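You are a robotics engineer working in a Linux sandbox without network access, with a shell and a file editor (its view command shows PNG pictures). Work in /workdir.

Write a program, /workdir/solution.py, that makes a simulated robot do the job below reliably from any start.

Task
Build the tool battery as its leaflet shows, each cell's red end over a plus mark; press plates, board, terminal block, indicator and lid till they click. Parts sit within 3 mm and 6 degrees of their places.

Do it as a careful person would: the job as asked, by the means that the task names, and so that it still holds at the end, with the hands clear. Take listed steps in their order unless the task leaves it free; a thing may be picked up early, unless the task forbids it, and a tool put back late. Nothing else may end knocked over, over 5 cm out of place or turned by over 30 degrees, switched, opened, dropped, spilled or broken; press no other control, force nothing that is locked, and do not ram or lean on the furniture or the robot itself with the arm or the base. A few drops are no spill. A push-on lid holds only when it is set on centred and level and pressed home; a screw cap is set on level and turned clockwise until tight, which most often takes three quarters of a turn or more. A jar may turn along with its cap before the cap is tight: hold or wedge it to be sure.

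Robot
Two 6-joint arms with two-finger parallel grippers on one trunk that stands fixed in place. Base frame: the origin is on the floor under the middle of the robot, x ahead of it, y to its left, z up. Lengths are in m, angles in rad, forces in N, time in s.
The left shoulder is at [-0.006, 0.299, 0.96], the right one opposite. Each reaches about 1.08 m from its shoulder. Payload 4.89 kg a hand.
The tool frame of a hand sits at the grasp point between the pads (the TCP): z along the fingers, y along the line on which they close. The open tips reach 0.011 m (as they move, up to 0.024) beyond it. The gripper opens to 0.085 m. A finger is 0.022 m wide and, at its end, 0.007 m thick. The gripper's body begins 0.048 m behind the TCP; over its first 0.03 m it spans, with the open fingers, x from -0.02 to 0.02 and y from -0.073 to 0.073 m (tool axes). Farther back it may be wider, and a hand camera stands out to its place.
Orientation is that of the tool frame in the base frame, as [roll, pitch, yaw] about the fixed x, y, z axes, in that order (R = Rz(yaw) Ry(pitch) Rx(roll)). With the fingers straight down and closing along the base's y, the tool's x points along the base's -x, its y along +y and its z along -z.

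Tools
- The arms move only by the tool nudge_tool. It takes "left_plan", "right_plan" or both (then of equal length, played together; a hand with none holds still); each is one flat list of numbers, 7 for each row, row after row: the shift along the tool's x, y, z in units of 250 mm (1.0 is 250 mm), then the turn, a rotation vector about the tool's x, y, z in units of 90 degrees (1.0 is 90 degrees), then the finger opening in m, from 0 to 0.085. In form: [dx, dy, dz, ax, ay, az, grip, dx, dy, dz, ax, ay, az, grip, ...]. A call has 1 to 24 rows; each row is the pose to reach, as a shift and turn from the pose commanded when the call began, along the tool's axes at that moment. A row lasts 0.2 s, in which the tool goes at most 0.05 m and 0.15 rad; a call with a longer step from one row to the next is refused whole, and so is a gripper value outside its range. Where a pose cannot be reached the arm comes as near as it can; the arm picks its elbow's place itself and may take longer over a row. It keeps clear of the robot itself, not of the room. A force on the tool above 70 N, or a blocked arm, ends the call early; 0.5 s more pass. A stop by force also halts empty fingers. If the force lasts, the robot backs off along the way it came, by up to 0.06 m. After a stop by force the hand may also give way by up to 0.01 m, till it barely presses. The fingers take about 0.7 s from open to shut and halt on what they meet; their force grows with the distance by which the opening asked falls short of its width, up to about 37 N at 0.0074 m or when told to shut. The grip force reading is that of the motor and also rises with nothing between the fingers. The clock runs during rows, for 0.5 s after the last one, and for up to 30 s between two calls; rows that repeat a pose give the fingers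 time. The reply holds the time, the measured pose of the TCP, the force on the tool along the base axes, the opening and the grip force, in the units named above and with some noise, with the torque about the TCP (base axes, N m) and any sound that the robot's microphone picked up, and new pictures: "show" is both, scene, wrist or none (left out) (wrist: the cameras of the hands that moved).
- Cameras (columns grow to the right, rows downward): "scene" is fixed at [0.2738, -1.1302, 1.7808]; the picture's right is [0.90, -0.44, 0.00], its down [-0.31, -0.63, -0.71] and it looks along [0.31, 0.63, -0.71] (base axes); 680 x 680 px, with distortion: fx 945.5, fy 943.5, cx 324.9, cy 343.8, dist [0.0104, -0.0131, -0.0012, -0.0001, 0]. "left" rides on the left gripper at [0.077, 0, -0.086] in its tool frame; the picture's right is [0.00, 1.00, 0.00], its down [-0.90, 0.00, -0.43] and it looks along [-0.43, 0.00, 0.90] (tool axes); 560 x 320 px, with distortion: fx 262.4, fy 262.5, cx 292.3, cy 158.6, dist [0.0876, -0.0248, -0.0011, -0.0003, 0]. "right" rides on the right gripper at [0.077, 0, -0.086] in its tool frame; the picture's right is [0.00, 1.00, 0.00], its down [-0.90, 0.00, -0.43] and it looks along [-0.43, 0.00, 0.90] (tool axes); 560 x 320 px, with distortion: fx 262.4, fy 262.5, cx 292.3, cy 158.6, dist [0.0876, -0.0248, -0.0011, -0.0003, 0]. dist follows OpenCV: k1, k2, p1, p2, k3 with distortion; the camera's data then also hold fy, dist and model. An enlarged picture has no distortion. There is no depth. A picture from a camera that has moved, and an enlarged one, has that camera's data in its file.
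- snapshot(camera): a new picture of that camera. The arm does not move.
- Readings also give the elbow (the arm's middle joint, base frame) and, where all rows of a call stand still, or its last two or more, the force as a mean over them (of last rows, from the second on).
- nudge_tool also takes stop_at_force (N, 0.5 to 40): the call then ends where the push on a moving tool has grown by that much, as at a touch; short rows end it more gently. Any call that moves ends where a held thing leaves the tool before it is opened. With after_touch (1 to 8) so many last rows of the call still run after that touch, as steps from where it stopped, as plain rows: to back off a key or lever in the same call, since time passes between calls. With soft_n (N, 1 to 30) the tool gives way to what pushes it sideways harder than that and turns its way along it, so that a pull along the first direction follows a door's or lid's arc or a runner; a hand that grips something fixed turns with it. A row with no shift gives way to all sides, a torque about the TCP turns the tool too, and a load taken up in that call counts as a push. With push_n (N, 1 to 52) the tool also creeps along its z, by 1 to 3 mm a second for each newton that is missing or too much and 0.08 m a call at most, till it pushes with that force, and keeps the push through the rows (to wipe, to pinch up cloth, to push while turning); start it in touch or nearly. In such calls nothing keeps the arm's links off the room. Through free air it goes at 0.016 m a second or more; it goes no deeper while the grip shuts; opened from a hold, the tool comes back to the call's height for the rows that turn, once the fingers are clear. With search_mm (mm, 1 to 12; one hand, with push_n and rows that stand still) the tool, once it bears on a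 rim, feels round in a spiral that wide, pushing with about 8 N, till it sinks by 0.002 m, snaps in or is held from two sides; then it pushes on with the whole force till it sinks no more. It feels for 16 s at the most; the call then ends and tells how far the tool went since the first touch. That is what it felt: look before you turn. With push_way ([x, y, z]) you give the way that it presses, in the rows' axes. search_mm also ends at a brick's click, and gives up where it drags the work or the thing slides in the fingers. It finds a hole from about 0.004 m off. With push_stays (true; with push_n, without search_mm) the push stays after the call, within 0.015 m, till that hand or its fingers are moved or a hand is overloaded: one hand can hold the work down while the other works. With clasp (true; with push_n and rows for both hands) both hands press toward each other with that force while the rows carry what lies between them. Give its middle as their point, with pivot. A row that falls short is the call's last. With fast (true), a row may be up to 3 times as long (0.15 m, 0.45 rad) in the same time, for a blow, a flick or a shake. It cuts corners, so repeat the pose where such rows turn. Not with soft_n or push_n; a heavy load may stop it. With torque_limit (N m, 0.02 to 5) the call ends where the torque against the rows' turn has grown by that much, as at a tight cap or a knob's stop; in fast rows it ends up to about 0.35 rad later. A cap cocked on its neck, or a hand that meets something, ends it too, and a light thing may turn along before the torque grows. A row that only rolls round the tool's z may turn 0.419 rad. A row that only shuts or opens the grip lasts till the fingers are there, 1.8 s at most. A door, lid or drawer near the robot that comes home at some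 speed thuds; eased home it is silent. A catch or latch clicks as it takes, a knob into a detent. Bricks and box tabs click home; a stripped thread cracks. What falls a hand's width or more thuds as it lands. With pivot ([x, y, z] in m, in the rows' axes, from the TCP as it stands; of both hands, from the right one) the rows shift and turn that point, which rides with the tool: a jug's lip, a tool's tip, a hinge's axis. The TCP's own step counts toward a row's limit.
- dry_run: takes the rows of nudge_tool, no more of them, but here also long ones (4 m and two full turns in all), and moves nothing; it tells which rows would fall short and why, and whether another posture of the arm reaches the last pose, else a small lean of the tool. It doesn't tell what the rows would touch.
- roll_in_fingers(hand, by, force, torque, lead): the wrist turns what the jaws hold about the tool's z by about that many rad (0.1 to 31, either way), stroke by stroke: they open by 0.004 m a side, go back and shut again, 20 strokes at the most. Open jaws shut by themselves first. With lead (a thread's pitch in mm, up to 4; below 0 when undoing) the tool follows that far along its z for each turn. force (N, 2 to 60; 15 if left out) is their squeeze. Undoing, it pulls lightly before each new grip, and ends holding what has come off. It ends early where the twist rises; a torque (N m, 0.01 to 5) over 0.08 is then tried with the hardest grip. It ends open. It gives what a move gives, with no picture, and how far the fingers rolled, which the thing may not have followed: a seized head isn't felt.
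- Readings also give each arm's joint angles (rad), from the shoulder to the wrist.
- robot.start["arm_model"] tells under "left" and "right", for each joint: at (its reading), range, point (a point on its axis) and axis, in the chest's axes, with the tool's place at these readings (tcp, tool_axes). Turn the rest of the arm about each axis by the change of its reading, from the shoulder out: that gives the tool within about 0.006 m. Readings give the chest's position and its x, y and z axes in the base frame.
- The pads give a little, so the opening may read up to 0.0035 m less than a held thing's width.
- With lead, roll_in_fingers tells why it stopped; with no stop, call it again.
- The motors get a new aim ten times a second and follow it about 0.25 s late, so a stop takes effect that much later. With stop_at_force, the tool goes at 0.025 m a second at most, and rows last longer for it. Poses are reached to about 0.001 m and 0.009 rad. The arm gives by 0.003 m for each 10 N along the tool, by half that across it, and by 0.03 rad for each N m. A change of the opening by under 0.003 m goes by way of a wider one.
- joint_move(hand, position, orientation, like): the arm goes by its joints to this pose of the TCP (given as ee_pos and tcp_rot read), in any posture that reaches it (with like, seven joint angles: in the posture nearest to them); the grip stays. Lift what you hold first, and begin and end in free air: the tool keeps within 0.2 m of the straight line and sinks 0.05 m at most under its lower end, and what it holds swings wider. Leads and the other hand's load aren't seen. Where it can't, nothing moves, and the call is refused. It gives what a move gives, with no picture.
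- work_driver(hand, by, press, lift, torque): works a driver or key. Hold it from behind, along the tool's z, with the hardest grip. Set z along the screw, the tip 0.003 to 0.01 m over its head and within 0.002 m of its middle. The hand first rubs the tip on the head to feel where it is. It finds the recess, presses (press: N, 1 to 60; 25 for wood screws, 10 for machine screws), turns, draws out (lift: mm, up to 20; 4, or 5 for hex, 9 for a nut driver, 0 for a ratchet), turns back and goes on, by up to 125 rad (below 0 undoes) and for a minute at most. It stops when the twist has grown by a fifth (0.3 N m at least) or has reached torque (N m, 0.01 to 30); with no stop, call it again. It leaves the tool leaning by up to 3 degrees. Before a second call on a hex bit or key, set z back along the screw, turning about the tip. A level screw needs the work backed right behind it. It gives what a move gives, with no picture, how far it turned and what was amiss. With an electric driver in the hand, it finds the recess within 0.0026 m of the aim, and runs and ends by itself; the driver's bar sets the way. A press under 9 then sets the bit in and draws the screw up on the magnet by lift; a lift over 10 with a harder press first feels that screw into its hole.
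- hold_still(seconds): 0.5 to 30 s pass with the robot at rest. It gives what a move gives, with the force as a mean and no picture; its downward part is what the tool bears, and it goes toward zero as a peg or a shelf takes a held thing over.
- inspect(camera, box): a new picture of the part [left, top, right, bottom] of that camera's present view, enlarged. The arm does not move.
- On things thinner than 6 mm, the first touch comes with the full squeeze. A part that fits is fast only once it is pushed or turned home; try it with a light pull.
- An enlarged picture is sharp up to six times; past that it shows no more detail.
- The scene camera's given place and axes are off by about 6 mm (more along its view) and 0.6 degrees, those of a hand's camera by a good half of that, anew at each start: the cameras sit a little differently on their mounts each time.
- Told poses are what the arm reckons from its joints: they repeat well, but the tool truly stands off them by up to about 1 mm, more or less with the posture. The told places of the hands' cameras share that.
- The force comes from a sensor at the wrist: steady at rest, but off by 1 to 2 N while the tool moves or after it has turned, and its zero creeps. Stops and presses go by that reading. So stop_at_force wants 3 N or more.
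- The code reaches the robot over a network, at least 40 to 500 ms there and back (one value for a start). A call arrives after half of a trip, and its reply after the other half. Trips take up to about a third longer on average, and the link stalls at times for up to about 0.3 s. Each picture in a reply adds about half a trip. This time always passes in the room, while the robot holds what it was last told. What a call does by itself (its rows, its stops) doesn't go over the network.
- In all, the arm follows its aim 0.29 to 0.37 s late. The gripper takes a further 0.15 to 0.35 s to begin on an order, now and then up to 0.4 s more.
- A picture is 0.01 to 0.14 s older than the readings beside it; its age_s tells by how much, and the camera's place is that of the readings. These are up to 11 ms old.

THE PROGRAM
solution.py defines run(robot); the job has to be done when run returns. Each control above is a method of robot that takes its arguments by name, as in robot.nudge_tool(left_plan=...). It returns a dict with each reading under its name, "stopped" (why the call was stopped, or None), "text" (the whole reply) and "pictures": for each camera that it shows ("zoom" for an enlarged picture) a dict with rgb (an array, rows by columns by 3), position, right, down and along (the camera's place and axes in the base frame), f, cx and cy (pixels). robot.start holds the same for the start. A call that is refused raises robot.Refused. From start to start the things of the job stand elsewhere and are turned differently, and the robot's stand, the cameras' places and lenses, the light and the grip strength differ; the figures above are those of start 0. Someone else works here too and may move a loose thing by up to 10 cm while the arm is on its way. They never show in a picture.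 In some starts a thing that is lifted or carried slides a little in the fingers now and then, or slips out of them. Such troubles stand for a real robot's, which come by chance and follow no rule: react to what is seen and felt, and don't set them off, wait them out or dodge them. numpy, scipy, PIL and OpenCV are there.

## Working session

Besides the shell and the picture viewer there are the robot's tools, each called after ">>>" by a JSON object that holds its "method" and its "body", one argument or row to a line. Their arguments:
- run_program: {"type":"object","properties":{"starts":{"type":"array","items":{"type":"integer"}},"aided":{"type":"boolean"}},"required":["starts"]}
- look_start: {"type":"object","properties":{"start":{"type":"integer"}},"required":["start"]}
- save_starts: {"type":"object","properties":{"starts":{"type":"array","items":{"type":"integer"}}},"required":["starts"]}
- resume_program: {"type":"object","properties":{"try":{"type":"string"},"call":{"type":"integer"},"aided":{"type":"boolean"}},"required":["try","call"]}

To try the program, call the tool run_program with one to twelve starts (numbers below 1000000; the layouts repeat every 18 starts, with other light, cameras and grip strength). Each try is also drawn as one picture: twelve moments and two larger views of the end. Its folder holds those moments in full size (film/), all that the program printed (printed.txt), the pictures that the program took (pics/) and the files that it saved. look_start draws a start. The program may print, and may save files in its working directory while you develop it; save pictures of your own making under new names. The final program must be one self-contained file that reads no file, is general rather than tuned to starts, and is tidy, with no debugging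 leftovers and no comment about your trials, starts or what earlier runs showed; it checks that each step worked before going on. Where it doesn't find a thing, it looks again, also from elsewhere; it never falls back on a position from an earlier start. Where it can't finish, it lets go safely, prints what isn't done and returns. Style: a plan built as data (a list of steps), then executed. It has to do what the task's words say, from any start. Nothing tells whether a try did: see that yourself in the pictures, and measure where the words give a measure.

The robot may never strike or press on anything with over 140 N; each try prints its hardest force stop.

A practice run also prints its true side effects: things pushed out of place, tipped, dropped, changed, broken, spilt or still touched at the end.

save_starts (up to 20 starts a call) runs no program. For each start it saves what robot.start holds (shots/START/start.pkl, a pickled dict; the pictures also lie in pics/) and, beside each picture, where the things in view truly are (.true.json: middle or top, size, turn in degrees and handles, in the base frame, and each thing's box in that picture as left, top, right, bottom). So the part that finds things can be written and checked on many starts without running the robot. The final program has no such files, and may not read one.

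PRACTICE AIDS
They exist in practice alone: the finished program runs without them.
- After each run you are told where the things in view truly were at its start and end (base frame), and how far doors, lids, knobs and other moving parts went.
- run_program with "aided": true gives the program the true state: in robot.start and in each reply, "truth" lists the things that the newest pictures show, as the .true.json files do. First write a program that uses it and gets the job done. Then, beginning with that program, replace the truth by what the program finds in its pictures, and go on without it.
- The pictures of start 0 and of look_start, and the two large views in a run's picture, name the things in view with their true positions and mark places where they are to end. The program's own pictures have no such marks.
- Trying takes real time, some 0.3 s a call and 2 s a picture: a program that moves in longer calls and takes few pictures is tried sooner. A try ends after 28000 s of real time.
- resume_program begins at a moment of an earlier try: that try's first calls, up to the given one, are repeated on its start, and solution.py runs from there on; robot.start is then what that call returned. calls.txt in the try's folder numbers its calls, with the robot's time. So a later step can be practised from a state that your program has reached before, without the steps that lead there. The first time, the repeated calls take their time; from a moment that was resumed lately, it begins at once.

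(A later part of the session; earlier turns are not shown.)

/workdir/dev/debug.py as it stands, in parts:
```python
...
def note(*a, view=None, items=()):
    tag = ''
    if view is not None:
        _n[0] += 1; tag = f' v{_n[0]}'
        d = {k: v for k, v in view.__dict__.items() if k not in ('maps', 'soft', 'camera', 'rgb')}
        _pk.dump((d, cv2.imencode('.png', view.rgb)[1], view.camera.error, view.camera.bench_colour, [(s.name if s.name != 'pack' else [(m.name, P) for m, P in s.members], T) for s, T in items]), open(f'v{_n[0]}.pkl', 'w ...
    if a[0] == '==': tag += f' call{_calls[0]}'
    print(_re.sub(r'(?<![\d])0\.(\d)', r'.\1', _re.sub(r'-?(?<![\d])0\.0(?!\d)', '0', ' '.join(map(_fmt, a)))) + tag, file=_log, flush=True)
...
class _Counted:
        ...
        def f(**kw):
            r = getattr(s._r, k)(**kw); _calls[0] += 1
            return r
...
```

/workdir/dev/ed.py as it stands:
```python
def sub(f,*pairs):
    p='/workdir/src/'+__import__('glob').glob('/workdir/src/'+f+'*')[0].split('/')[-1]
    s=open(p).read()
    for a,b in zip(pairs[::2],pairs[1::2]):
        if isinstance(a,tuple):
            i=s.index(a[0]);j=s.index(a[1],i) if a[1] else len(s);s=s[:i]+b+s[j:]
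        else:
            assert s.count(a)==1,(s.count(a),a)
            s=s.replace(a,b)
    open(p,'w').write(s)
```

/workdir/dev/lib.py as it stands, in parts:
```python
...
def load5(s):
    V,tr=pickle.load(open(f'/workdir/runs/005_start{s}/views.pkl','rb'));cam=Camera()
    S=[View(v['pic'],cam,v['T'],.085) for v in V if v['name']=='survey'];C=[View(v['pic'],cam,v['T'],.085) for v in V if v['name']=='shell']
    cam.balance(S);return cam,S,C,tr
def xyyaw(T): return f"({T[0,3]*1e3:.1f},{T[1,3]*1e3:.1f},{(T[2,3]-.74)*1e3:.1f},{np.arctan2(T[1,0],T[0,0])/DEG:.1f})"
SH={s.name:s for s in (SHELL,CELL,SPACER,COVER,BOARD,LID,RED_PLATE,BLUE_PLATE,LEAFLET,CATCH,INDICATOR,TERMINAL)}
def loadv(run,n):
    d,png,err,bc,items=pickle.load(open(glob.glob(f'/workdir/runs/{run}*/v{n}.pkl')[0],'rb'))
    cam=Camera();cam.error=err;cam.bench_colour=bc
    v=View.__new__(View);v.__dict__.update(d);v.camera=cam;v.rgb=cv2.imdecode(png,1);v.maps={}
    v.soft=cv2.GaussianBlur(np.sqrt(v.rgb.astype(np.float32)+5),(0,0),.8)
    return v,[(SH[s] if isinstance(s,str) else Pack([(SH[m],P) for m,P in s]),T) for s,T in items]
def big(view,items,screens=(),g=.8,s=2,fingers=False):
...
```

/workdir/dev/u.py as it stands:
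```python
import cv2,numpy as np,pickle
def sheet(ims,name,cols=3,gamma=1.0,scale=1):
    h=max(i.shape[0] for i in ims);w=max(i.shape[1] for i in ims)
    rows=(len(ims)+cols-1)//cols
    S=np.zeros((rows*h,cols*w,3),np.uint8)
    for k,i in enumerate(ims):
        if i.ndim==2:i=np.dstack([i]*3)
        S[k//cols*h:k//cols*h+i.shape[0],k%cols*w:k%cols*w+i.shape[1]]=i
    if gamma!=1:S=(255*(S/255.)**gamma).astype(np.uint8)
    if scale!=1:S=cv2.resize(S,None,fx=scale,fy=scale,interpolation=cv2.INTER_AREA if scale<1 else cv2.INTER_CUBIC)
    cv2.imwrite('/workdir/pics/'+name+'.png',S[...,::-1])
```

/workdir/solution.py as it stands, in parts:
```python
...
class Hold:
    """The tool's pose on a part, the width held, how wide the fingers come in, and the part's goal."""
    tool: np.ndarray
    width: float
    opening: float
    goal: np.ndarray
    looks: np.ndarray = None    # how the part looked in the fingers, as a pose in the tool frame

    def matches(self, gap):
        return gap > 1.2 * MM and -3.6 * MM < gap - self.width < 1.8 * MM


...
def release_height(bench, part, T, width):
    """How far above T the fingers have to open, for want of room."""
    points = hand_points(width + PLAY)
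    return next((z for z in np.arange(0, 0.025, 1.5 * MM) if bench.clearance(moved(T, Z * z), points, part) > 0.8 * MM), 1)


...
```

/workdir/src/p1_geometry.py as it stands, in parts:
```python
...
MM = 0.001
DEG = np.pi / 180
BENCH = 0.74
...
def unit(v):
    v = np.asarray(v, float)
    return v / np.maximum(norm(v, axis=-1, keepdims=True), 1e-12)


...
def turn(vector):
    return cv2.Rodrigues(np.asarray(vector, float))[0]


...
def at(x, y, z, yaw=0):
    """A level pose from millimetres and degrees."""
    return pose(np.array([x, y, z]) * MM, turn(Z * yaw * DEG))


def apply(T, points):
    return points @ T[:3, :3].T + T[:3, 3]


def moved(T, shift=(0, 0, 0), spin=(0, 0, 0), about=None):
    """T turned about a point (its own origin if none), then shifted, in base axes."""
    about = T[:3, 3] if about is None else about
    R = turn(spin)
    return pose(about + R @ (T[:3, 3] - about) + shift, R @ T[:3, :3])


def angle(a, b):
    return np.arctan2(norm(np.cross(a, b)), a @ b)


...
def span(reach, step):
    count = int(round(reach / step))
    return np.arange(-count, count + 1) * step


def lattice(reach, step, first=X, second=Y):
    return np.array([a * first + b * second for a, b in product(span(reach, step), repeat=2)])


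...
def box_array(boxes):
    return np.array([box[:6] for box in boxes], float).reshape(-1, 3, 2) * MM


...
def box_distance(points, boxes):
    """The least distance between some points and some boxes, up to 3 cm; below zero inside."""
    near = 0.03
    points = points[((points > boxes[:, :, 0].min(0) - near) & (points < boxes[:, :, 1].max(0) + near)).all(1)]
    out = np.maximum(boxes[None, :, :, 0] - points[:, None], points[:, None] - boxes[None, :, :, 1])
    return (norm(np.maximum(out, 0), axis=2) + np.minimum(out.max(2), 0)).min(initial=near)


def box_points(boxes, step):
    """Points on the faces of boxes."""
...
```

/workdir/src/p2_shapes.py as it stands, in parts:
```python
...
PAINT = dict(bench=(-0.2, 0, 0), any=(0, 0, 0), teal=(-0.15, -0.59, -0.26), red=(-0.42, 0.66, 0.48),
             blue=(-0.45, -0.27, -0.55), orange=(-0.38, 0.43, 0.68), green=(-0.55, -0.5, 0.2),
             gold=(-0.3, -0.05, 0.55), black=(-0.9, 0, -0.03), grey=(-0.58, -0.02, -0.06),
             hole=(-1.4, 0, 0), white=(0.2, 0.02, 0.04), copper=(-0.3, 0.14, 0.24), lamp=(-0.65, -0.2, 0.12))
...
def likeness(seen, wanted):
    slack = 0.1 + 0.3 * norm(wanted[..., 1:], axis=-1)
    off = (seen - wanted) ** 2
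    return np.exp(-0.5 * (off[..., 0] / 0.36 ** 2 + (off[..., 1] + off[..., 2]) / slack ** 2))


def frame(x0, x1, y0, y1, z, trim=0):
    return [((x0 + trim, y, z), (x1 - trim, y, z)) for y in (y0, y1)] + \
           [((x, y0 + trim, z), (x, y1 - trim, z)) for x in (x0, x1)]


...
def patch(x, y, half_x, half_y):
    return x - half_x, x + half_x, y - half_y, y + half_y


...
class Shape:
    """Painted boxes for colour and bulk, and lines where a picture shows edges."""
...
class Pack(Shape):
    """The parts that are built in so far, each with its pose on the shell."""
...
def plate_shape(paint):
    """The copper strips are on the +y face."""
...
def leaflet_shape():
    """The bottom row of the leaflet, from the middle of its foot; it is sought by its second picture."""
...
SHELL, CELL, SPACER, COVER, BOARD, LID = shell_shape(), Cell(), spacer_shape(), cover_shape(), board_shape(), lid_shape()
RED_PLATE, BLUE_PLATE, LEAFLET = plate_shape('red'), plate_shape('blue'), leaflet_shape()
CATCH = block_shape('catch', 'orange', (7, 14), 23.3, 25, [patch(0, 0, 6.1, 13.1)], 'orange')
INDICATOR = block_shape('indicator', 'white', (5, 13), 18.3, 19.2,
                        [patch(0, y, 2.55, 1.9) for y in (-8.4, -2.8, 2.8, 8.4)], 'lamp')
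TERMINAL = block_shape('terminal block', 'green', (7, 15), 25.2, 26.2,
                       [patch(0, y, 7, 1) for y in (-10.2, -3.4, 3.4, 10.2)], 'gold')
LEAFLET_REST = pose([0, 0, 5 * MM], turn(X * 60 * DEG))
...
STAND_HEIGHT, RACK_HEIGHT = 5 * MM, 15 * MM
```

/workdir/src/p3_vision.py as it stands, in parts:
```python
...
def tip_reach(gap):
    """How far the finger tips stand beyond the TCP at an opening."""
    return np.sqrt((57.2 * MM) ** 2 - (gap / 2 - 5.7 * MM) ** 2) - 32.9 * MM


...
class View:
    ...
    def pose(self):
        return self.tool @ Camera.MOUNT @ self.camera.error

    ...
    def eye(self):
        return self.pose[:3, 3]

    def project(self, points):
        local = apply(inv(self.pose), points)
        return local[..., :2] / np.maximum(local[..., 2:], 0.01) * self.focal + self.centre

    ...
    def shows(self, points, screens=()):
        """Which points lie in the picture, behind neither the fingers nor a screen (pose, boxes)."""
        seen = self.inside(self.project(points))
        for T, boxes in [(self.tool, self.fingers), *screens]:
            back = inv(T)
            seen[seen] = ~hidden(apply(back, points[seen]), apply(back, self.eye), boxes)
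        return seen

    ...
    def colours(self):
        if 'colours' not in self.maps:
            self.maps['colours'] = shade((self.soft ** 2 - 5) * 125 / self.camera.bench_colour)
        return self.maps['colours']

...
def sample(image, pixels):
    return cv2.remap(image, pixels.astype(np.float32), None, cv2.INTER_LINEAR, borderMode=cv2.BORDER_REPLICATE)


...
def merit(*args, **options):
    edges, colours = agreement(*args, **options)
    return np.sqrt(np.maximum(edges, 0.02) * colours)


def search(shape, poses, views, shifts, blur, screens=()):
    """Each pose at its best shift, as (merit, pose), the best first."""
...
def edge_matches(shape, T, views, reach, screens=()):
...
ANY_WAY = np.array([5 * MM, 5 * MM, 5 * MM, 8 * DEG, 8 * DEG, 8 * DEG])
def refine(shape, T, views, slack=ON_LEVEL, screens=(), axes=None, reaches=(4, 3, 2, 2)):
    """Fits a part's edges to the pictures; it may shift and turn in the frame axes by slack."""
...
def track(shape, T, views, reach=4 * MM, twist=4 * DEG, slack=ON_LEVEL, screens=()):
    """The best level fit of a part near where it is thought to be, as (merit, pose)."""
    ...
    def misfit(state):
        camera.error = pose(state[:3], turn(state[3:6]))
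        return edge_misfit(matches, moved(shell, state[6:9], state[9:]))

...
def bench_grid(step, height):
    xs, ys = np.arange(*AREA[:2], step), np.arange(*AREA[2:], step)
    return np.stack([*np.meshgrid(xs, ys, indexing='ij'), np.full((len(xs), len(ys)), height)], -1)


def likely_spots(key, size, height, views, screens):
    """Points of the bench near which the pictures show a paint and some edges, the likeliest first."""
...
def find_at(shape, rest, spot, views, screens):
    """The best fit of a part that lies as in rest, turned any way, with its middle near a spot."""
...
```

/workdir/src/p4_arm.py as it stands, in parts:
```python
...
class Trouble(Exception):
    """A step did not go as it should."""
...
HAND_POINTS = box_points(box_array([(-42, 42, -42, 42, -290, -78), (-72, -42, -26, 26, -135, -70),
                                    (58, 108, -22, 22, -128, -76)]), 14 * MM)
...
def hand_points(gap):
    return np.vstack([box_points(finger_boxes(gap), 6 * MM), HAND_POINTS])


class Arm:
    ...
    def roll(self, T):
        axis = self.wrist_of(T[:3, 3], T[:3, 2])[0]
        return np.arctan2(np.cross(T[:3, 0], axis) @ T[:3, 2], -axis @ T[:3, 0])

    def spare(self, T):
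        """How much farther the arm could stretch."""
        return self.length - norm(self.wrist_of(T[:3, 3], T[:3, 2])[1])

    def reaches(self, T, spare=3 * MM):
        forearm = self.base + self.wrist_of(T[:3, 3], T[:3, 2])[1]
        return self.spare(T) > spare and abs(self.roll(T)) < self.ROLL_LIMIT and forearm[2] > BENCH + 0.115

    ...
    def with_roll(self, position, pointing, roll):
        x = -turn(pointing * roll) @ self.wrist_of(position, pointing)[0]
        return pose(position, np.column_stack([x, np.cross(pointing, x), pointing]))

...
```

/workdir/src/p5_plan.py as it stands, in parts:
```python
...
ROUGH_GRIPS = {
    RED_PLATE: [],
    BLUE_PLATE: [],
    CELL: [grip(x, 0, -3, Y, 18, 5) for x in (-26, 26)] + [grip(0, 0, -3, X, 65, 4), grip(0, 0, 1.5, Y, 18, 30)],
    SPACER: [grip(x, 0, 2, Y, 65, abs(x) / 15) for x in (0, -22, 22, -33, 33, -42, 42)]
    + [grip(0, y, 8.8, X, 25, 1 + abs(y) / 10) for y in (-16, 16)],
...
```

View /workdir/pics/sv.png

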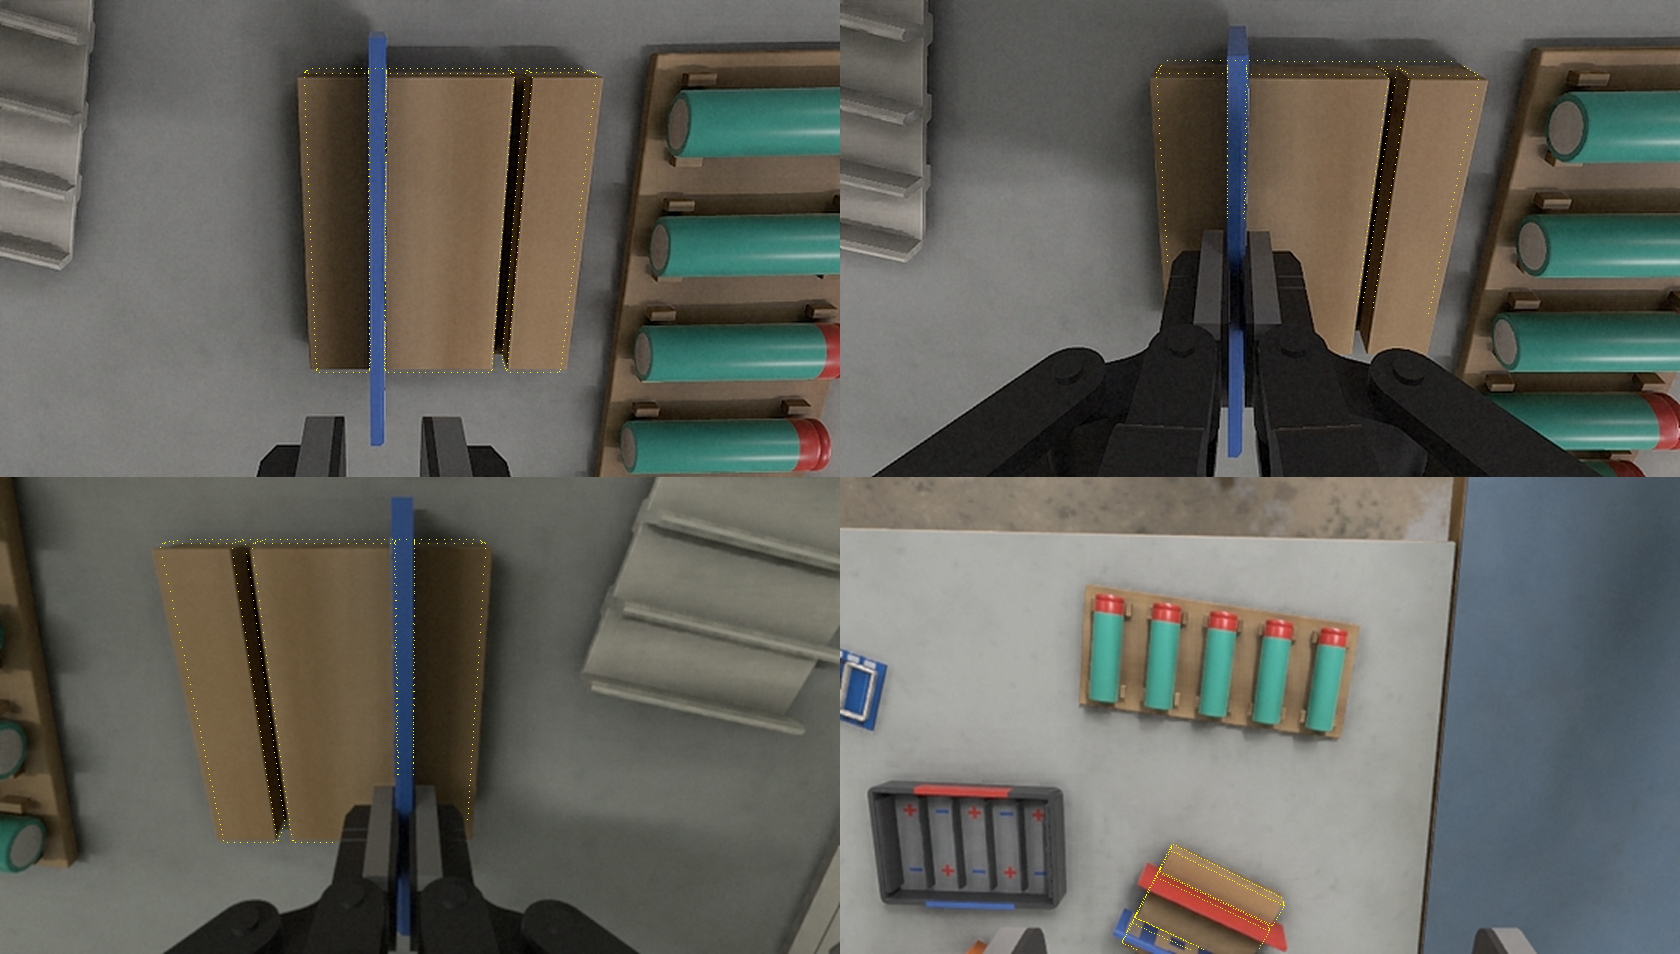

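```bash
cd /workdir/dev; python3 - <<'E'
from ed import sub
sub('p1','from functools import lru_cache','from functools import cached_property, lru_cache','from dataclasses','from contextlib import suppress\nfrom dataclasses')
sub('p2',"lamp=(-0.65, -0.2, 0.12))","lamp=(-0.65, -0.2, 0.12),\n             wood=(-0.22, 0.16, 0.34))",
"""        self.bounds = np.stack(""","""        self.bulk = self.solids
        self.bounds = np.stack(""",
'''    def outline(self, eye):
        """The edge points''','''    @cached_property
    def skin(self):
        return box_points(self.solids, 7 * MM)

    def outline(self, eye):
        """The edge points''',
'''    shape.middle = np.array([-26, 48, 0]) * MM
    return shape
''','''    shape.middle, shape.bulk = np.array([-26, 48, 0]) * MM, box_array([(-212, 212, -5, 300, -25, 1)])
    return shape


def stand_shape():
    """The plates' stand; its slots lie 20 mm to either side."""
    boxes, lines = [(-46, 46, -40.5, 40.5, 0, 5, 'any')], frame(-46, 46, -40.5, 40.5, 0)
    for block in ((-46, 46, -40.5, -22.4), (-46, 46, -17.6, 17.6), (-46, 46, 22.4, 40.5)):
        boxes.append((*block, 5, 16, 'wood'))
        lines += frame(*block, 16)
    return Shape('plate stand', 'wood', boxes, lines, two_way=True)


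def rack_shape():
    boxes, lines = [(-37, 37, -91, 91, 0, 6, 'wood')], frame(-37, 37, -91, 91, 6) + frame(-37, 37, -91, 91, 0)
    for x, place, y in product((-26, 26), range(-72, 73, 36), (-11, 11)):
        boxes.append((*patch(x, place + y, 4, 2), 6, 13, 'wood'))
    return Shape('cell rack', 'wood', boxes, lines, two_way=True)
''',
"RED_PLATE, BLUE_PLATE, LEAFLET = plate_shape('red'), plate_shape('blue'), leaflet_shape()","RED_PLATE, BLUE_PLATE = plate_shape('red'), plate_shape('blue')\nLEAFLET, STAND, RACK = leaflet_shape(), stand_shape(), rack_shape()",
('LEAFLET_BULK =','STAND_HEIGHT'),'')
E
cat > t14.py <<'E'
from lib import *
ims=[]
for s in (18,20,23,25,27,30,31,33,34):
    cam,S,C,tr=load5(s);cam.error=pickle.load(open(f'err{s}.pkl','rb'));it=[(SH[n],T) for n,T in pickle.load(open(f'items{s}.pkl','rb'))]
    sc=[(T,sh.bulk) for sh,T in it];line=str(s)
    red=dict(it)[RED_PLATE];cells=np.array([T[:3,3] for sh,T in it if sh is CELL])
    for sh in (STAND,RACK):
        rest=at(0,0,740);sp=likely_spots('wood',min(np.sort(sh.size)[1]/2.2,sh.radius/3),.748,S,sc)[:8]
        F=sorted([find_at(sh,rest,p,S,sc) for p in sp],key=lambda f:-f[0])
        line+=f' {sh.name} '+' '.join('%.2f'%f[0] for f in F[:4])
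        T=F[0][1]
        line+=' '+str(((inv(red)@T)[:2,3]*1e3).round(1) if sh is STAND else (apply(inv(T),cells[norm(cells-T[:3,3],axis=1).argmin()])[:2]*1e3).round(1))
        sc.append((T,sh.bulk))
        if s==18: it.append((sh,T))
    if s==18: ims.append(big(S[2],it[-2:],s=1.5));ims.append(big(S[0],it[-1:],s=1.5))
    print(line,flush=True)
for n in (128,135): ims.append(big(*loadv('014_start49',n),s=1.5))
sheet(ims,'sv',2)
E
sed -i 's/LEAFLET,CATCH/LEAFLET,STAND,RACK,CATCH/' lib.py; python3 t14.py
```

```text
Traceback (most recent call last):
  File "/workdir/dev/t14.py", line 1, in <module>
    from lib import *
  File "/workdir/dev/lib.py", line 2, in <module>
    exec(''.join(open(f).read() for f in sorted(glob.glob('/workdir/src/p*.py'))))
    ~~~~^^^^^^^^^^^^^^^^^^^^^^^^^^^^^^^^^^^^^^^^^^^^^^^^^^^^^^^^^^^^^^^^^^^^^^^^^^
  File "<string>", line 958, in <module>
NameError: name 'RACK_BULK' is not defined
```

View /workdir/pics/sv.png

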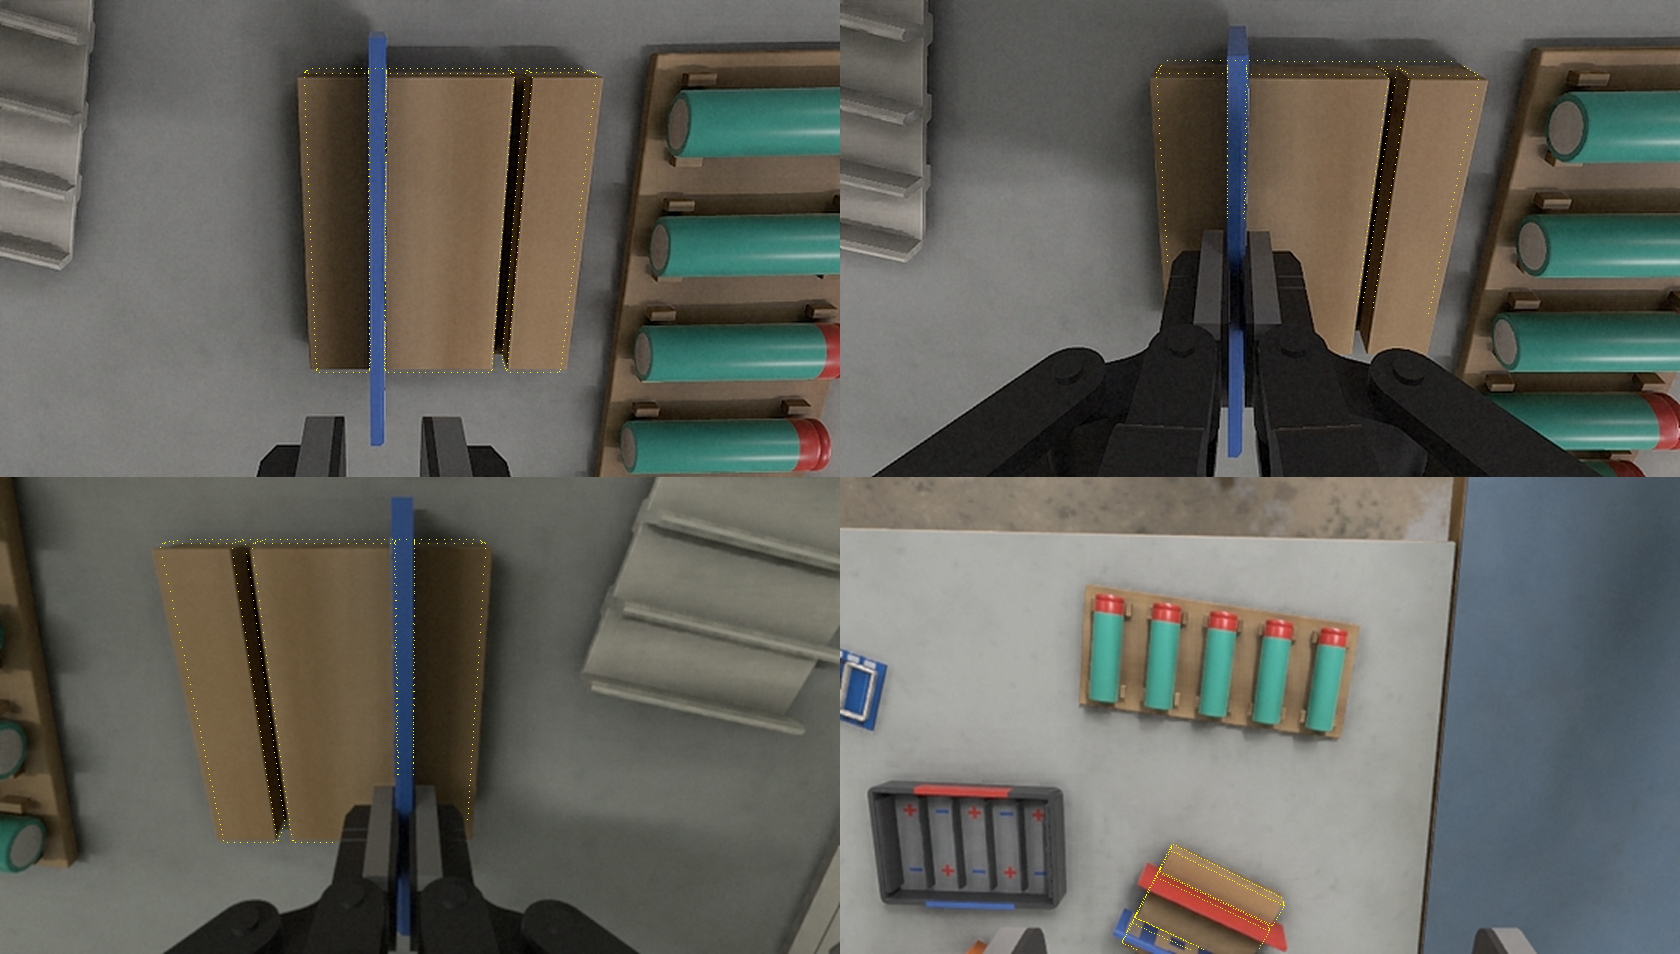

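```bash
cd /workdir/dev; cat > ../src/p6_bench.py <<'E'
# ---------------------------------------------------------------- what lies where

@dataclass(eq=False)
class Part:
    shape: Shape
    pose: np.ndarray
    sure: bool = True      # whether it has been seen well enough to be gripped
    built: bool = False

    @property
    def middle(self):
        return apply(self.pose, self.shape.middle)

    @property
    def corners(self):
        return apply(self.pose, self.shape.corners)

    @property
    def top(self):
        return self.corners[:, 2].max()

    @property
    def bottom(self):
        return self.corners[:, 2].min()


STOCK = {LEAFLET: 1, SHELL: 1, LID: 1, COVER: 1, RED_PLATE: 1, BLUE_PLATE: 1, STAND: 1, SPACER: 1, BOARD: 1,
         CELL: 10, RACK: 2, CATCH: 1, TERMINAL: 1, INDICATOR: 1}
PLATES, BLOCKS = (RED_PLATE, BLUE_PLATE), (CATCH, INDICATOR, TERMINAL)
STAND_SEATS = [at(0, y, 5, yaw) @ way for way in (np.eye(4), *(pose([-19.5 * MM * k, 0, 56 * MM], turn(Y * k * 90 * DEG)) for k in (1, -1)))
               for y in (-20, 20) for yaw in (0, 180)]


def laid_out(shape):
    """How a part lies before anyone has touched it."""
    height = {RED_PLATE: STAND_HEIGHT, BLUE_PLATE: STAND_HEIGHT, CELL: RACK_HEIGHT}.get(shape, 0)
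    return LEAFLET_REST if shape is LEAFLET else pose(Z * height)


def rests_of(shape, height=0):
    """The ways in which a part may lie on something level."""
    spins = (X, Y, -X, -Y, 2 * X) if shape in BLOCKS else (X, -X) if shape in PLATES else ()
    poses = [pose(axes=turn(spin * 90 * DEG)) for spin in (0 * X, *spins)]
    return [moved(T, Z * (height - Part(shape, T).bottom)) for T in poses]


def quarter_turns(shape, T):
    """How often a part has to be tipped before it is upright; a flat plate is first stood on its end."""
    return 2 if shape in PLATES and abs(T[2, 1]) > 0.7 else int(T[2, 2] < 0.7) + int(T[2, 2] < -0.7)


def top_edge_up(shape, T, views):
    """A plate's pose or the same turned end for end, whichever has the copper bridges where they are seen."""
    def bare(P):
        spots = apply(P, np.array(list(product((-33, 11), [2], (8, 10, 29, 31)))) * MM)
        return sum((likeness(sample(view.colours(), view.project(spots[None]))[0], np.array(PAINT[shape.key]))
                    * 2 - 1) @ view.shows(spots) for view in views if unit(view.eye - P[:3, 3]) @ P[:3, 1] > 0.15)

    return max(T, T @ pose(2 * shape.middle * Z, turn(Y * np.pi)), key=bare)


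class Bench:
    def __init__(self):
        self.parts, self.phantoms, self.height, self.extent = [], [], BENCH, None

    def part(self, shape):
        for part in self.parts:
            if part.shape is shape:
                return part
        raise Trouble(f'no {shape.name} is in sight')

    @property
    def pack(self):
        return [part for part in self.parts if part.built]

    @property
    def skyline(self):
        return max([self.height + 0.065] + [part.top for part in self.parts if part.shape is not LEAFLET])

    def whole_pack(self):
        shell = self.part(SHELL).pose
        return Part(Pack([(part.shape, inv(shell) @ part.pose) for part in self.pack]), shell)

    def shift(self, part, T):
        for member in self.pack if isinstance(part.shape, Pack) else ():
            member.pose = T @ inv(part.pose) @ member.pose
        part.pose = T

    def screens(self, but=None):
        own = self.pack if but and isinstance(but.shape, Pack) else [but]
        return [(part.pose, part.shape.bulk) for part in self.parts
                if part.sure and part not in own and (but is None or norm(part.middle - but.middle) < 0.2)]

    def room(self, points, but=None):
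        """How far some points stay from the parts, up to 3 cm."""
        low, high = points.min(0) - 0.03, points.max(0) + 0.03
        return min([0.03] + [box_distance(apply(inv(part.pose), points), part.shape.bulk) for part in self.parts if part is not but
                             and (part.shape is LEAFLET or np.maximum(low - part.middle, part.middle - high).max() < part.shape.radius)])

    def clearance(self, T, points, but=None):
        """How far some points that ride with T stay from the parts and the bench, which they may come nearer to."""
        points = apply(T, points)
        return min(points[:, 2].min() - self.height + 1.5 * MM, self.room(points, but))

    def missing(self, shape):
        return STOCK[shape] - sum(part.shape is shape for part in self.parts)

    def believable(self, shape, fits, but=None):
        """The fits in which a part rests on something and goes through nothing; the plainer ways to lie count more."""
        def doubt(T):
            return 0.02 * (1 - T[2, 2]) + 0.03 * (abs(T[2, :3]).max() < 1 - 1e-7)

        fits = [fit for fit in fits if -2.5 * MM < self.clearance(fit[1], shape.skin, but) < 6 * MM]
        return sorted(fits, key=lambda fit: doubt(fit[1]) - fit[0])

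    def raised(self, point, reach, height):
        """Whether anything near a point is tall enough to bear a part at a height."""
        return height < self.height + 3 * MM or any(
            part.top > height - 6 * MM and norm((part.middle - point)[:2]) < part.shape.radius + reach
            for part in self.parts if part.shape is not LEAFLET)

    def find(self, shape, views, rests=None):
        """Adds the missing parts of a shape that the pictures show, as laid out or lying about as in one of the rests."""
        wanted, screens, found = self.missing(shape), self.screens(), []
        size = min(np.sort(shape.size)[1] / 2.2, shape.radius / 3)

        def unknown(T):
            known = [part for part in self.parts + self.phantoms if part.shape is shape or part in self.parts and part.shape in BLOCKS]
            return all(norm(apply(T, shape.middle) - part.middle) > 0.012 for part in known)

        for rest in rests or [moved(laid_out(shape), Z * self.height)] if wanted else ():
            model = Part(shape, rest)
            spots = [spot for spot in likely_spots(shape.key, size, model.middle[2], views, screens)
                     if not rests or self.raised(spot, shape.radius / 2, model.bottom)]
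            for spot in spots[:wanted + (8 if model.bottom < self.height + 3 * MM or not rests else 2)]:
                score, T = find_at(shape, rest, spot, views, screens)
                found += [(score, T)] * unknown(T)
                if wanted == 1 and score > 0.64 and unknown(T):
                    break
        found.sort(key=lambda fit: -fit[0])
        if rests:
            found = self.believable(shape, found + [track_freely(shape, T, views, screens) for _, T in found[:wanted + 3]])
            if found: note('find', shape.name, *[v for f in found[:2] for v in f])
        for score, T in found:
            if self.missing(shape) and score > 0.43 and unknown(T):
                self.parts.append(Part(shape, T, sure=score > 0.56 and (not rests or shape in (STAND, RACK))))

    def revise(self, views):
        """Finds anew whatever has left its place."""
        for part in [self.whole_pack()] + [part for part in self.parts if not part.built and part.shape is not LEAFLET]:
            screens = self.screens(part)
            showing = [view for view in views if view.shows(part.corners).all()]
            if showing:
                score, T = track(part.shape, part.pose, showing, screens=screens)
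                if isinstance(part.shape, Pack):
                    score, T = (score, T) if score > 0.5 else max((score, T), track_far(part.shape, T, views), key=lambda fit: fit[0])
                    note('pack', score, inv(part.pose) @ T)
                if score > 0.38:
                    self.shift(part, T)
                    part.sure &= score > 0.5
                elif part in self.parts:
                    note('gone', part.shape.name, score)
                    self.parts.remove(part)
        for shape in (STAND, RACK):
            self.find(shape, views, rests_of(shape, self.height))
        for shape in GRIPS:
            heights = (0, 6, 14, 24, 34, 44) if shape is CELL else (0, 10, 22, 36, 48, 60)
            self.find(shape, views, [rest for z in heights for rest in rests_of(shape, self.height + z * MM)[:3]])

    def settle(self, part, views):
        """Finds out from close views just how a part lies; one that they don't bear out is forgotten."""
        shape, screens = part.shape, self.screens(part)
        floors = [self.height] + [part.bottom] * int(part.bottom > self.height + 3 * MM)
        fits = [find_at(shape, rest, pose(part.middle * [1, 1, 0] + Part(shape, rest).middle * Z)[:3, 3], views, screens)
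                for floor in floors for rest in rests_of(shape, floor)]
        starts = [part.pose] + [T for _, T in sorted(fits, key=lambda fit: -fit[0])[:2]]
        starts += [T @ at(0, 0, 0, 180) for T in starts if shape in PLATES]
        fits = self.believable(shape, fits + [track_freely(shape, T, views, screens) for T in starts], part)
        note('settle', shape.name, *[v for f in fits[:3] for v in f])
        if not fits or fits[0][0] < 0.48:
            self.parts.remove(part)
            self.phantoms.append(part)
            raise Trouble(f'what looked like the {shape.name} is something else')
        part.pose, part.sure = top_edge_up(shape, fits[0][1], views) if shape in PLATES else fits[0][1], True

    def note_extent(self):
        corners = np.vstack([part.corners for part in self.parts if part.sure and part.shape is not LEAFLET])
        self.extent = np.stack([corners.min(0), corners.max(0)])

    def within(self, points):
        """Which points lie over the stretch of bench that the parts spanned at first."""
        return ((points > self.extent[0] - 0.012) & (points < self.extent[1] + 0.012))[..., :2].all(-1)

    def free_places(self, part, turns):
        """Poses on bare bench or in the plates' stand from which so many quarter turns are left, the best first."""
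        shape = part.shape
        if shape in PLATES and turns < 2:
            seats = [self.part(STAND).pose @ seat for seat in STAND_SEATS if quarter_turns(shape, seat) == turns]
            return [T for T in seats if self.room(apply(moved(T, Z * 0.018), shape.skin), part) > 4 * MM]
        step = 3 * MM
        grid = bench_grid(step, self.height)
        bare = self.within(grid).astype(np.uint8)
        for other in self.parts:
            if other is not part:
                cells = (apply(other.pose, box_points(other.shape.bulk, 1)) - grid[0, 0]) / step
                cv2.fillConvexPoly(bare, cv2.convexHull(np.round(cells[:, 1::-1]).astype(np.int32)), 0)
        room = cv2.distanceTransform(bare, cv2.DIST_L2, 5) * step
        every = 3 if shape.radius > 0.06 else 7
        spots, places = grid[::every, ::every][room[::every, ::every] > 0.025], []
        for rest, yaw in product([T for T in rests_of(shape) if quarter_turns(shape, T) == turns], np.arange(0, 360, 15) * DEG):
            middle = apply(rest, shape.middle)
            T = moved(rest, -middle * [1, 1, 0], Z * yaw, middle)
            cells = (spots[:, None] + apply(T, box_points(shape.bounds, 0.016)) - grid[0, 0]) / step
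            margin = sample(room, cells[..., 1::-1]).min(1)
            cost = 0.03 * norm(spots - (part.middle + self.part(SHELL).middle) / 2, axis=1) - np.minimum(margin, 0.025)
            places += [(cost[k], moved(T, spots[k])) for k in np.flatnonzero(margin > 7 * MM)]
        return [T for _, T in sorted(places, key=lambda item: item[0])]


# ---------------------------------------------------------------- choosing a hold

PLAY = 3.5 * MM    # by how much the fingers open to let go inside the pack
MOST_FALL = {CELL: 19 * MM}
MOST_LEAN = {CELL: 8, RED_PLATE: 48, BLUE_PLATE: 48}


@dataclass(eq=False)
class Hold:
    """The tool's pose on a part, the width held, how wide the fingers come in, and the part's goal."""
    tool: np.ndarray
    width: float
    opening: float
    goal: np.ndarray
    looks: np.ndarray = None    # how the part looked in the fingers, as a pose in the tool frame

    def matches(self, gap):
        return gap > 1.2 * MM and -3.6 * MM < gap - self.width < 1.8 * MM


def workable(arm, T, lift):
    return T[2, 2] < -0.6 and arm.reaches(T) and arm.reaches(moved(T, Z * lift))


def holds(arm, bench, part, where, grips, leans):
    """The ways in which the arm can take a part that lies in a pose, the best first."""
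    options, up = [], where[2, :3]
    floor = (part.shape.corners @ up).min() + (0.6 if part.shape in PLATES else 2.5) * MM
    for g, side, lean in product(grips, (1, -1), leans):
        if up @ turn(side * g.across * lean)[:, 2] < 0.6:
            continue
        tool = g.tool(side, lean)
        if up[2] < 0.7:
            lowest = (tool[:3, 3] + tool[:3, 2] * tip_reach(g.width)) @ up - pad_dip(angle(tool[:3, 2], -up))
            tool = moved(tool, up * (floor - lowest if g.flat else max(0, floor - lowest)))
        T = where @ tool
        if workable(arm, T, 12 * MM) and box_distance(apply(tool, HAND_POINTS), part.shape.solids) > 5 * MM:
            options.append((g.cost + angle(T[:3, 2], -Z) / (3 * DEG) + 0.1 * abs(arm.roll(T)), tool, g.width))
    options.sort(key=lambda item: item[0])
    for play, margin in ((10 * MM, 1.8 * MM), (5 * MM, 0.3 * MM), (3 * MM, -1.2 * MM)):
        for _, tool, width in options:
            if bench.clearance(where @ tool, hand_points(width + play), part) > margin:
                yield tool, width, width + play


def release_height(bench, part, T, width):
    """How far above T the fingers have to open, for want of room."""
    points = hand_points(width + PLAY)
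    return next((z for z in np.arange(0, 0.025, 1.5 * MM) if bench.clearance(moved(T, Z * z), points, part) > 0.8 * MM), 1)


def hold_for_seat(arm, bench, part, where, step, upright=False):
    """A hold by which a part that lies in a pose can go straight to its seat, or None."""
    seat = bench.part(step.base).pose @ step.seat
    seats = [seat, seat @ at(0, 0, 0, 180)][:1 + part.shape.two_way]
    leans = span(0 if upright else MOST_LEAN.get(part.shape, 28), 4) * DEG
    for tool, width, opening in holds(arm, bench, part, where, GRIPS[part.shape], leans):
        for goal in sorted(seats, key=lambda goal: abs(arm.roll(goal @ tool))):
            T = goal @ tool
            if workable(arm, T, step.entry + 4 * MM) and release_height(bench, part, T, width) <= MOST_FALL.get(part.shape, 0):
                return Hold(tool, width, opening, goal)
    return None


def holds_for_places(arm, bench, part, where, places):
    """For each of the places to which a part can go from a pose, the hold that takes it there."""
    leans = span(48 if where[2, 2] > 0.7 else 180, 4) * DEG
    options = list(islice(holds(arm, bench, part, where, GRIPS[part.shape] + ROUGH_GRIPS[part.shape], leans), 300))
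    pointings = np.array([tool[:3, 2] for tool, _, _ in options]).reshape(-1, 3)
    for goal in places:
        leans = np.maximum(pointings @ goal[2, :3], pointings @ where[2, :3])
        tipped = angle(goal[2, :3], where[2, :3]) > 45 * DEG
        for k in np.argsort(leans, kind='stable')[:(leans < -0.6).sum()] if tipped else np.flatnonzero(leans < -0.6)[:120]:
            tool, width, opening = options[k]
            T = goal @ tool
            if workable(arm, T, 0.03) and bench.clearance(T, hand_points(opening), part) > 1.8 * MM:
                yield Hold(tool, width, opening, goal)
                break


def hold_for_detour(arm, builder, bench, part, step):
    """A hold that takes a part to a free place, from where the builder gets on with it better, or None."""
    turns = quarter_turns(part.shape, part.pose)
    better = bench.free_places(part, max(turns - 1, 0))[:1500]

    def onward(by, where):
        for upright in (True, False):
            near = [T for T in better if not upright or builder.spare(builder.with_roll(T[:3, 3] + Z * 0.08, -Z, 0)) > 0.01]
            for hold in holds_for_places(by, bench, part, where, near):
                if turns > 1 and not upright or hold_for_seat(builder, bench, part, hold.goal, step, upright and turns < 2):
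                    return hold
        return None

    hold = onward(arm, part.pose) if arm is builder or part.shape not in PLATES else None
    if hold or not turns:
        return hold
    alike = [T for T in bench.free_places(part, turns) if T[2, :3] @ part.pose[2, :3] > 0.7]
    tried = islice(holds_for_places(arm, bench, part, part.pose, alike[::1 + 4 * (len(alike) > 50)]), 40)
    return next((hold for hold in tried if onward(builder, hold.goal) or hold_for_seat(builder, bench, part, hold.goal, step)), None)


E
python3 - <<'E'
from ed import sub
sub('p5',('''@dataclass(frozen=True, eq=False)
class Grip''','def block_grips'),'''def pad_dip(lean):
    """How far the rounded corner of a leaning pad dips below the middle of its tip."""
    return (6.5 * abs(np.sin(lean)) + 4.5 * (1 - abs(np.cos(lean)))) * MM


@dataclass(frozen=True, eq=False)
class Grip:
    """A way to hold a part: the point between the finger tips, and the axis and width that they span."""
    tips: np.ndarray
    across: np.ndarray
    width: float
    cost: float

    @property
    def flat(self):
        return self.across is Z

    def pointing(self, side, lean):
        return turn(side * self.across * lean) @ (Y if self.flat else -Z)

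    def tool(self, side, lean):
        """The tool's pose on the part, leaning about the line on which the fingers close."""
        y, z = side * self.across, self.pointing(side, lean)
        tips = self.tips if self.flat else self.tips + Z * pad_dip(lean)
        return pose(tips - z * tip_reach(self.width), np.column_stack([np.cross(y, z), y, z]))


def grip(x, y, z, across, width, cost=0):
    return Grip(np.array([x, y, z]) * MM, across, width * MM, cost)


''',
'''    RED_PLATE: [],
    BLUE_PLATE: [],
    CELL: [grip(x, 0, -3, Y, 18, 5) for x in (-26, 26)] + [grip(0, 0, -3, X, 65, 4), grip(0, 0, 1.5, Y, 18, 30)],
''','''    RED_PLATE: FLAT_GRIPS,
    BLUE_PLATE: FLAT_GRIPS,
    CELL: [grip(x, 0, -3, Y, 18, 5) for x in (-26, 26)] + [grip(0, y, -3, X, 65, 4 + abs(y)) for y in (0, -5, 5)]
    + [grip(0, 0, 1.5, Y, 18, 30), grip(0, 0, 4.5, Y, 16, 60)],
''',
'''GRIPS = {
    RED_PLATE: PLATE''','''FLAT_GRIPS = [grip(x, 0, 19.5, Z, 39, abs(x) / 5) for x in (0, -20, 20, -42, 42)]
GRIPS = {
    RED_PLATE: PLATE''',
"at(0, 0, 37), 6 * MM","at(0, 0, 38.2), 6 * MM",
"at(0, 0, 22), 23.5 * MM","at(0, 0, 22.5), 24 * MM")
sub('p6','if up @ turn(side * g.across * lean)[:, 2] < 0.6:','if up @ g.pointing(side, lean) > -0.6:',
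'pose(part.middle * [1, 1, 0] + Part(shape, rest).middle * Z)[:3, 3]','part.middle')
sub('p3','def track_freely','''def track_far(shape, T, views):
    """The best level fit of something that may have been moved by a hand's breadth."""
    poses = [moved(T, spin=Z * a) for a in span(45 * DEG, 5 * DEG)]
    rough = search(shape, poses, views, lattice(0.12, 5 * MM), 2.5 * MM)
    return max((track(shape, T, views, 6 * MM, 5 * DEG) for _, T in rough[:3]), key=lambda item: item[0])


def track_freely''',
('''    matches = []
    for view in views:
        T = track(SHELL''','''    def misfit(state):
        camera'''),'''    matches = []
    for view in views:
        T = track(SHELL, shell, [view], 10 * MM, 3 * DEG)[1]
        lifts = [moved(T, unit(view.eye - T[:3, 3]) * by) for by in span(9 * MM, 3 * MM)]
        T = search(SHELL, lifts, [view], lattice(3 * MM, 0.75 * MM), 0.4 * MM)[0][1]
        T = refine(SHELL, T, [view], ANY_WAY, reaches=(5, 4, 3, 2))
        if merit(SHELL, T, [view])[0] > 0.45:
            matches += edge_matches(SHELL, T, [view], 2)
    if len(matches) < 3:
        return shell

''',
'''    errors, weights = misfit(state)
    return moved(shell, state[6:9], state[9:]), np.median(abs(errors[weights > 0]))
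''','''    misfit(state)
    return moved(shell, state[6:9], Z * state[11])
''')
E
python3 t14.py
```

```text
18 plate stand 0.55 0.41 0.38 0.37 [-0.5 20.2] cell rack 0.67 0.61 0.46 0.37 [ 0.6 -0.8]
20 plate stand 0.71 0.45 0.42 0.39 [-0.6 16. ] cell rack 0.71 0.57 0.46 0.46 [ 0.2 -0.2]
23 plate stand 0.48 0.43 0.43 0.42 [-0.5 27.4] cell rack 0.61 0.51 0.48 0.46 [ 0.7 17.6]
25 plate stand 0.62 0.45 0.42 0.36 [ 0.4 16.3] cell rack 0.67 0.47 0.33 0.30 [0.9 0.3]
27 plate stand 0.58 0.40 0.38 0.37 [-0.6 -4.3] cell rack 0.65 0.64 0.63 0.38 [-0.1  0.9]
30 plate stand 0.69 0.68 0.43 0.42 [-0.9 19. ] cell rack 0.69 0.64 0.37 0.36 [ 0.1 -0.6]
31 plate stand 0.58 0.56 0.44 0.41 [-1.2 19.5] cell rack 0.68 0.41 0.36 0.34 [-0.7 -0.9]
33 plate stand 0.56 0.42 0.42 0.39 [-1.  19.1] cell rack 0.68 0.61 0.38 0.37 [0.4 0.9]
34 plate stand 0.65 0.42 0.38 0.37 [ 1.6 17.1] cell rack 0.66 0.42 0.39 0.34 [1.2 0.3]
```

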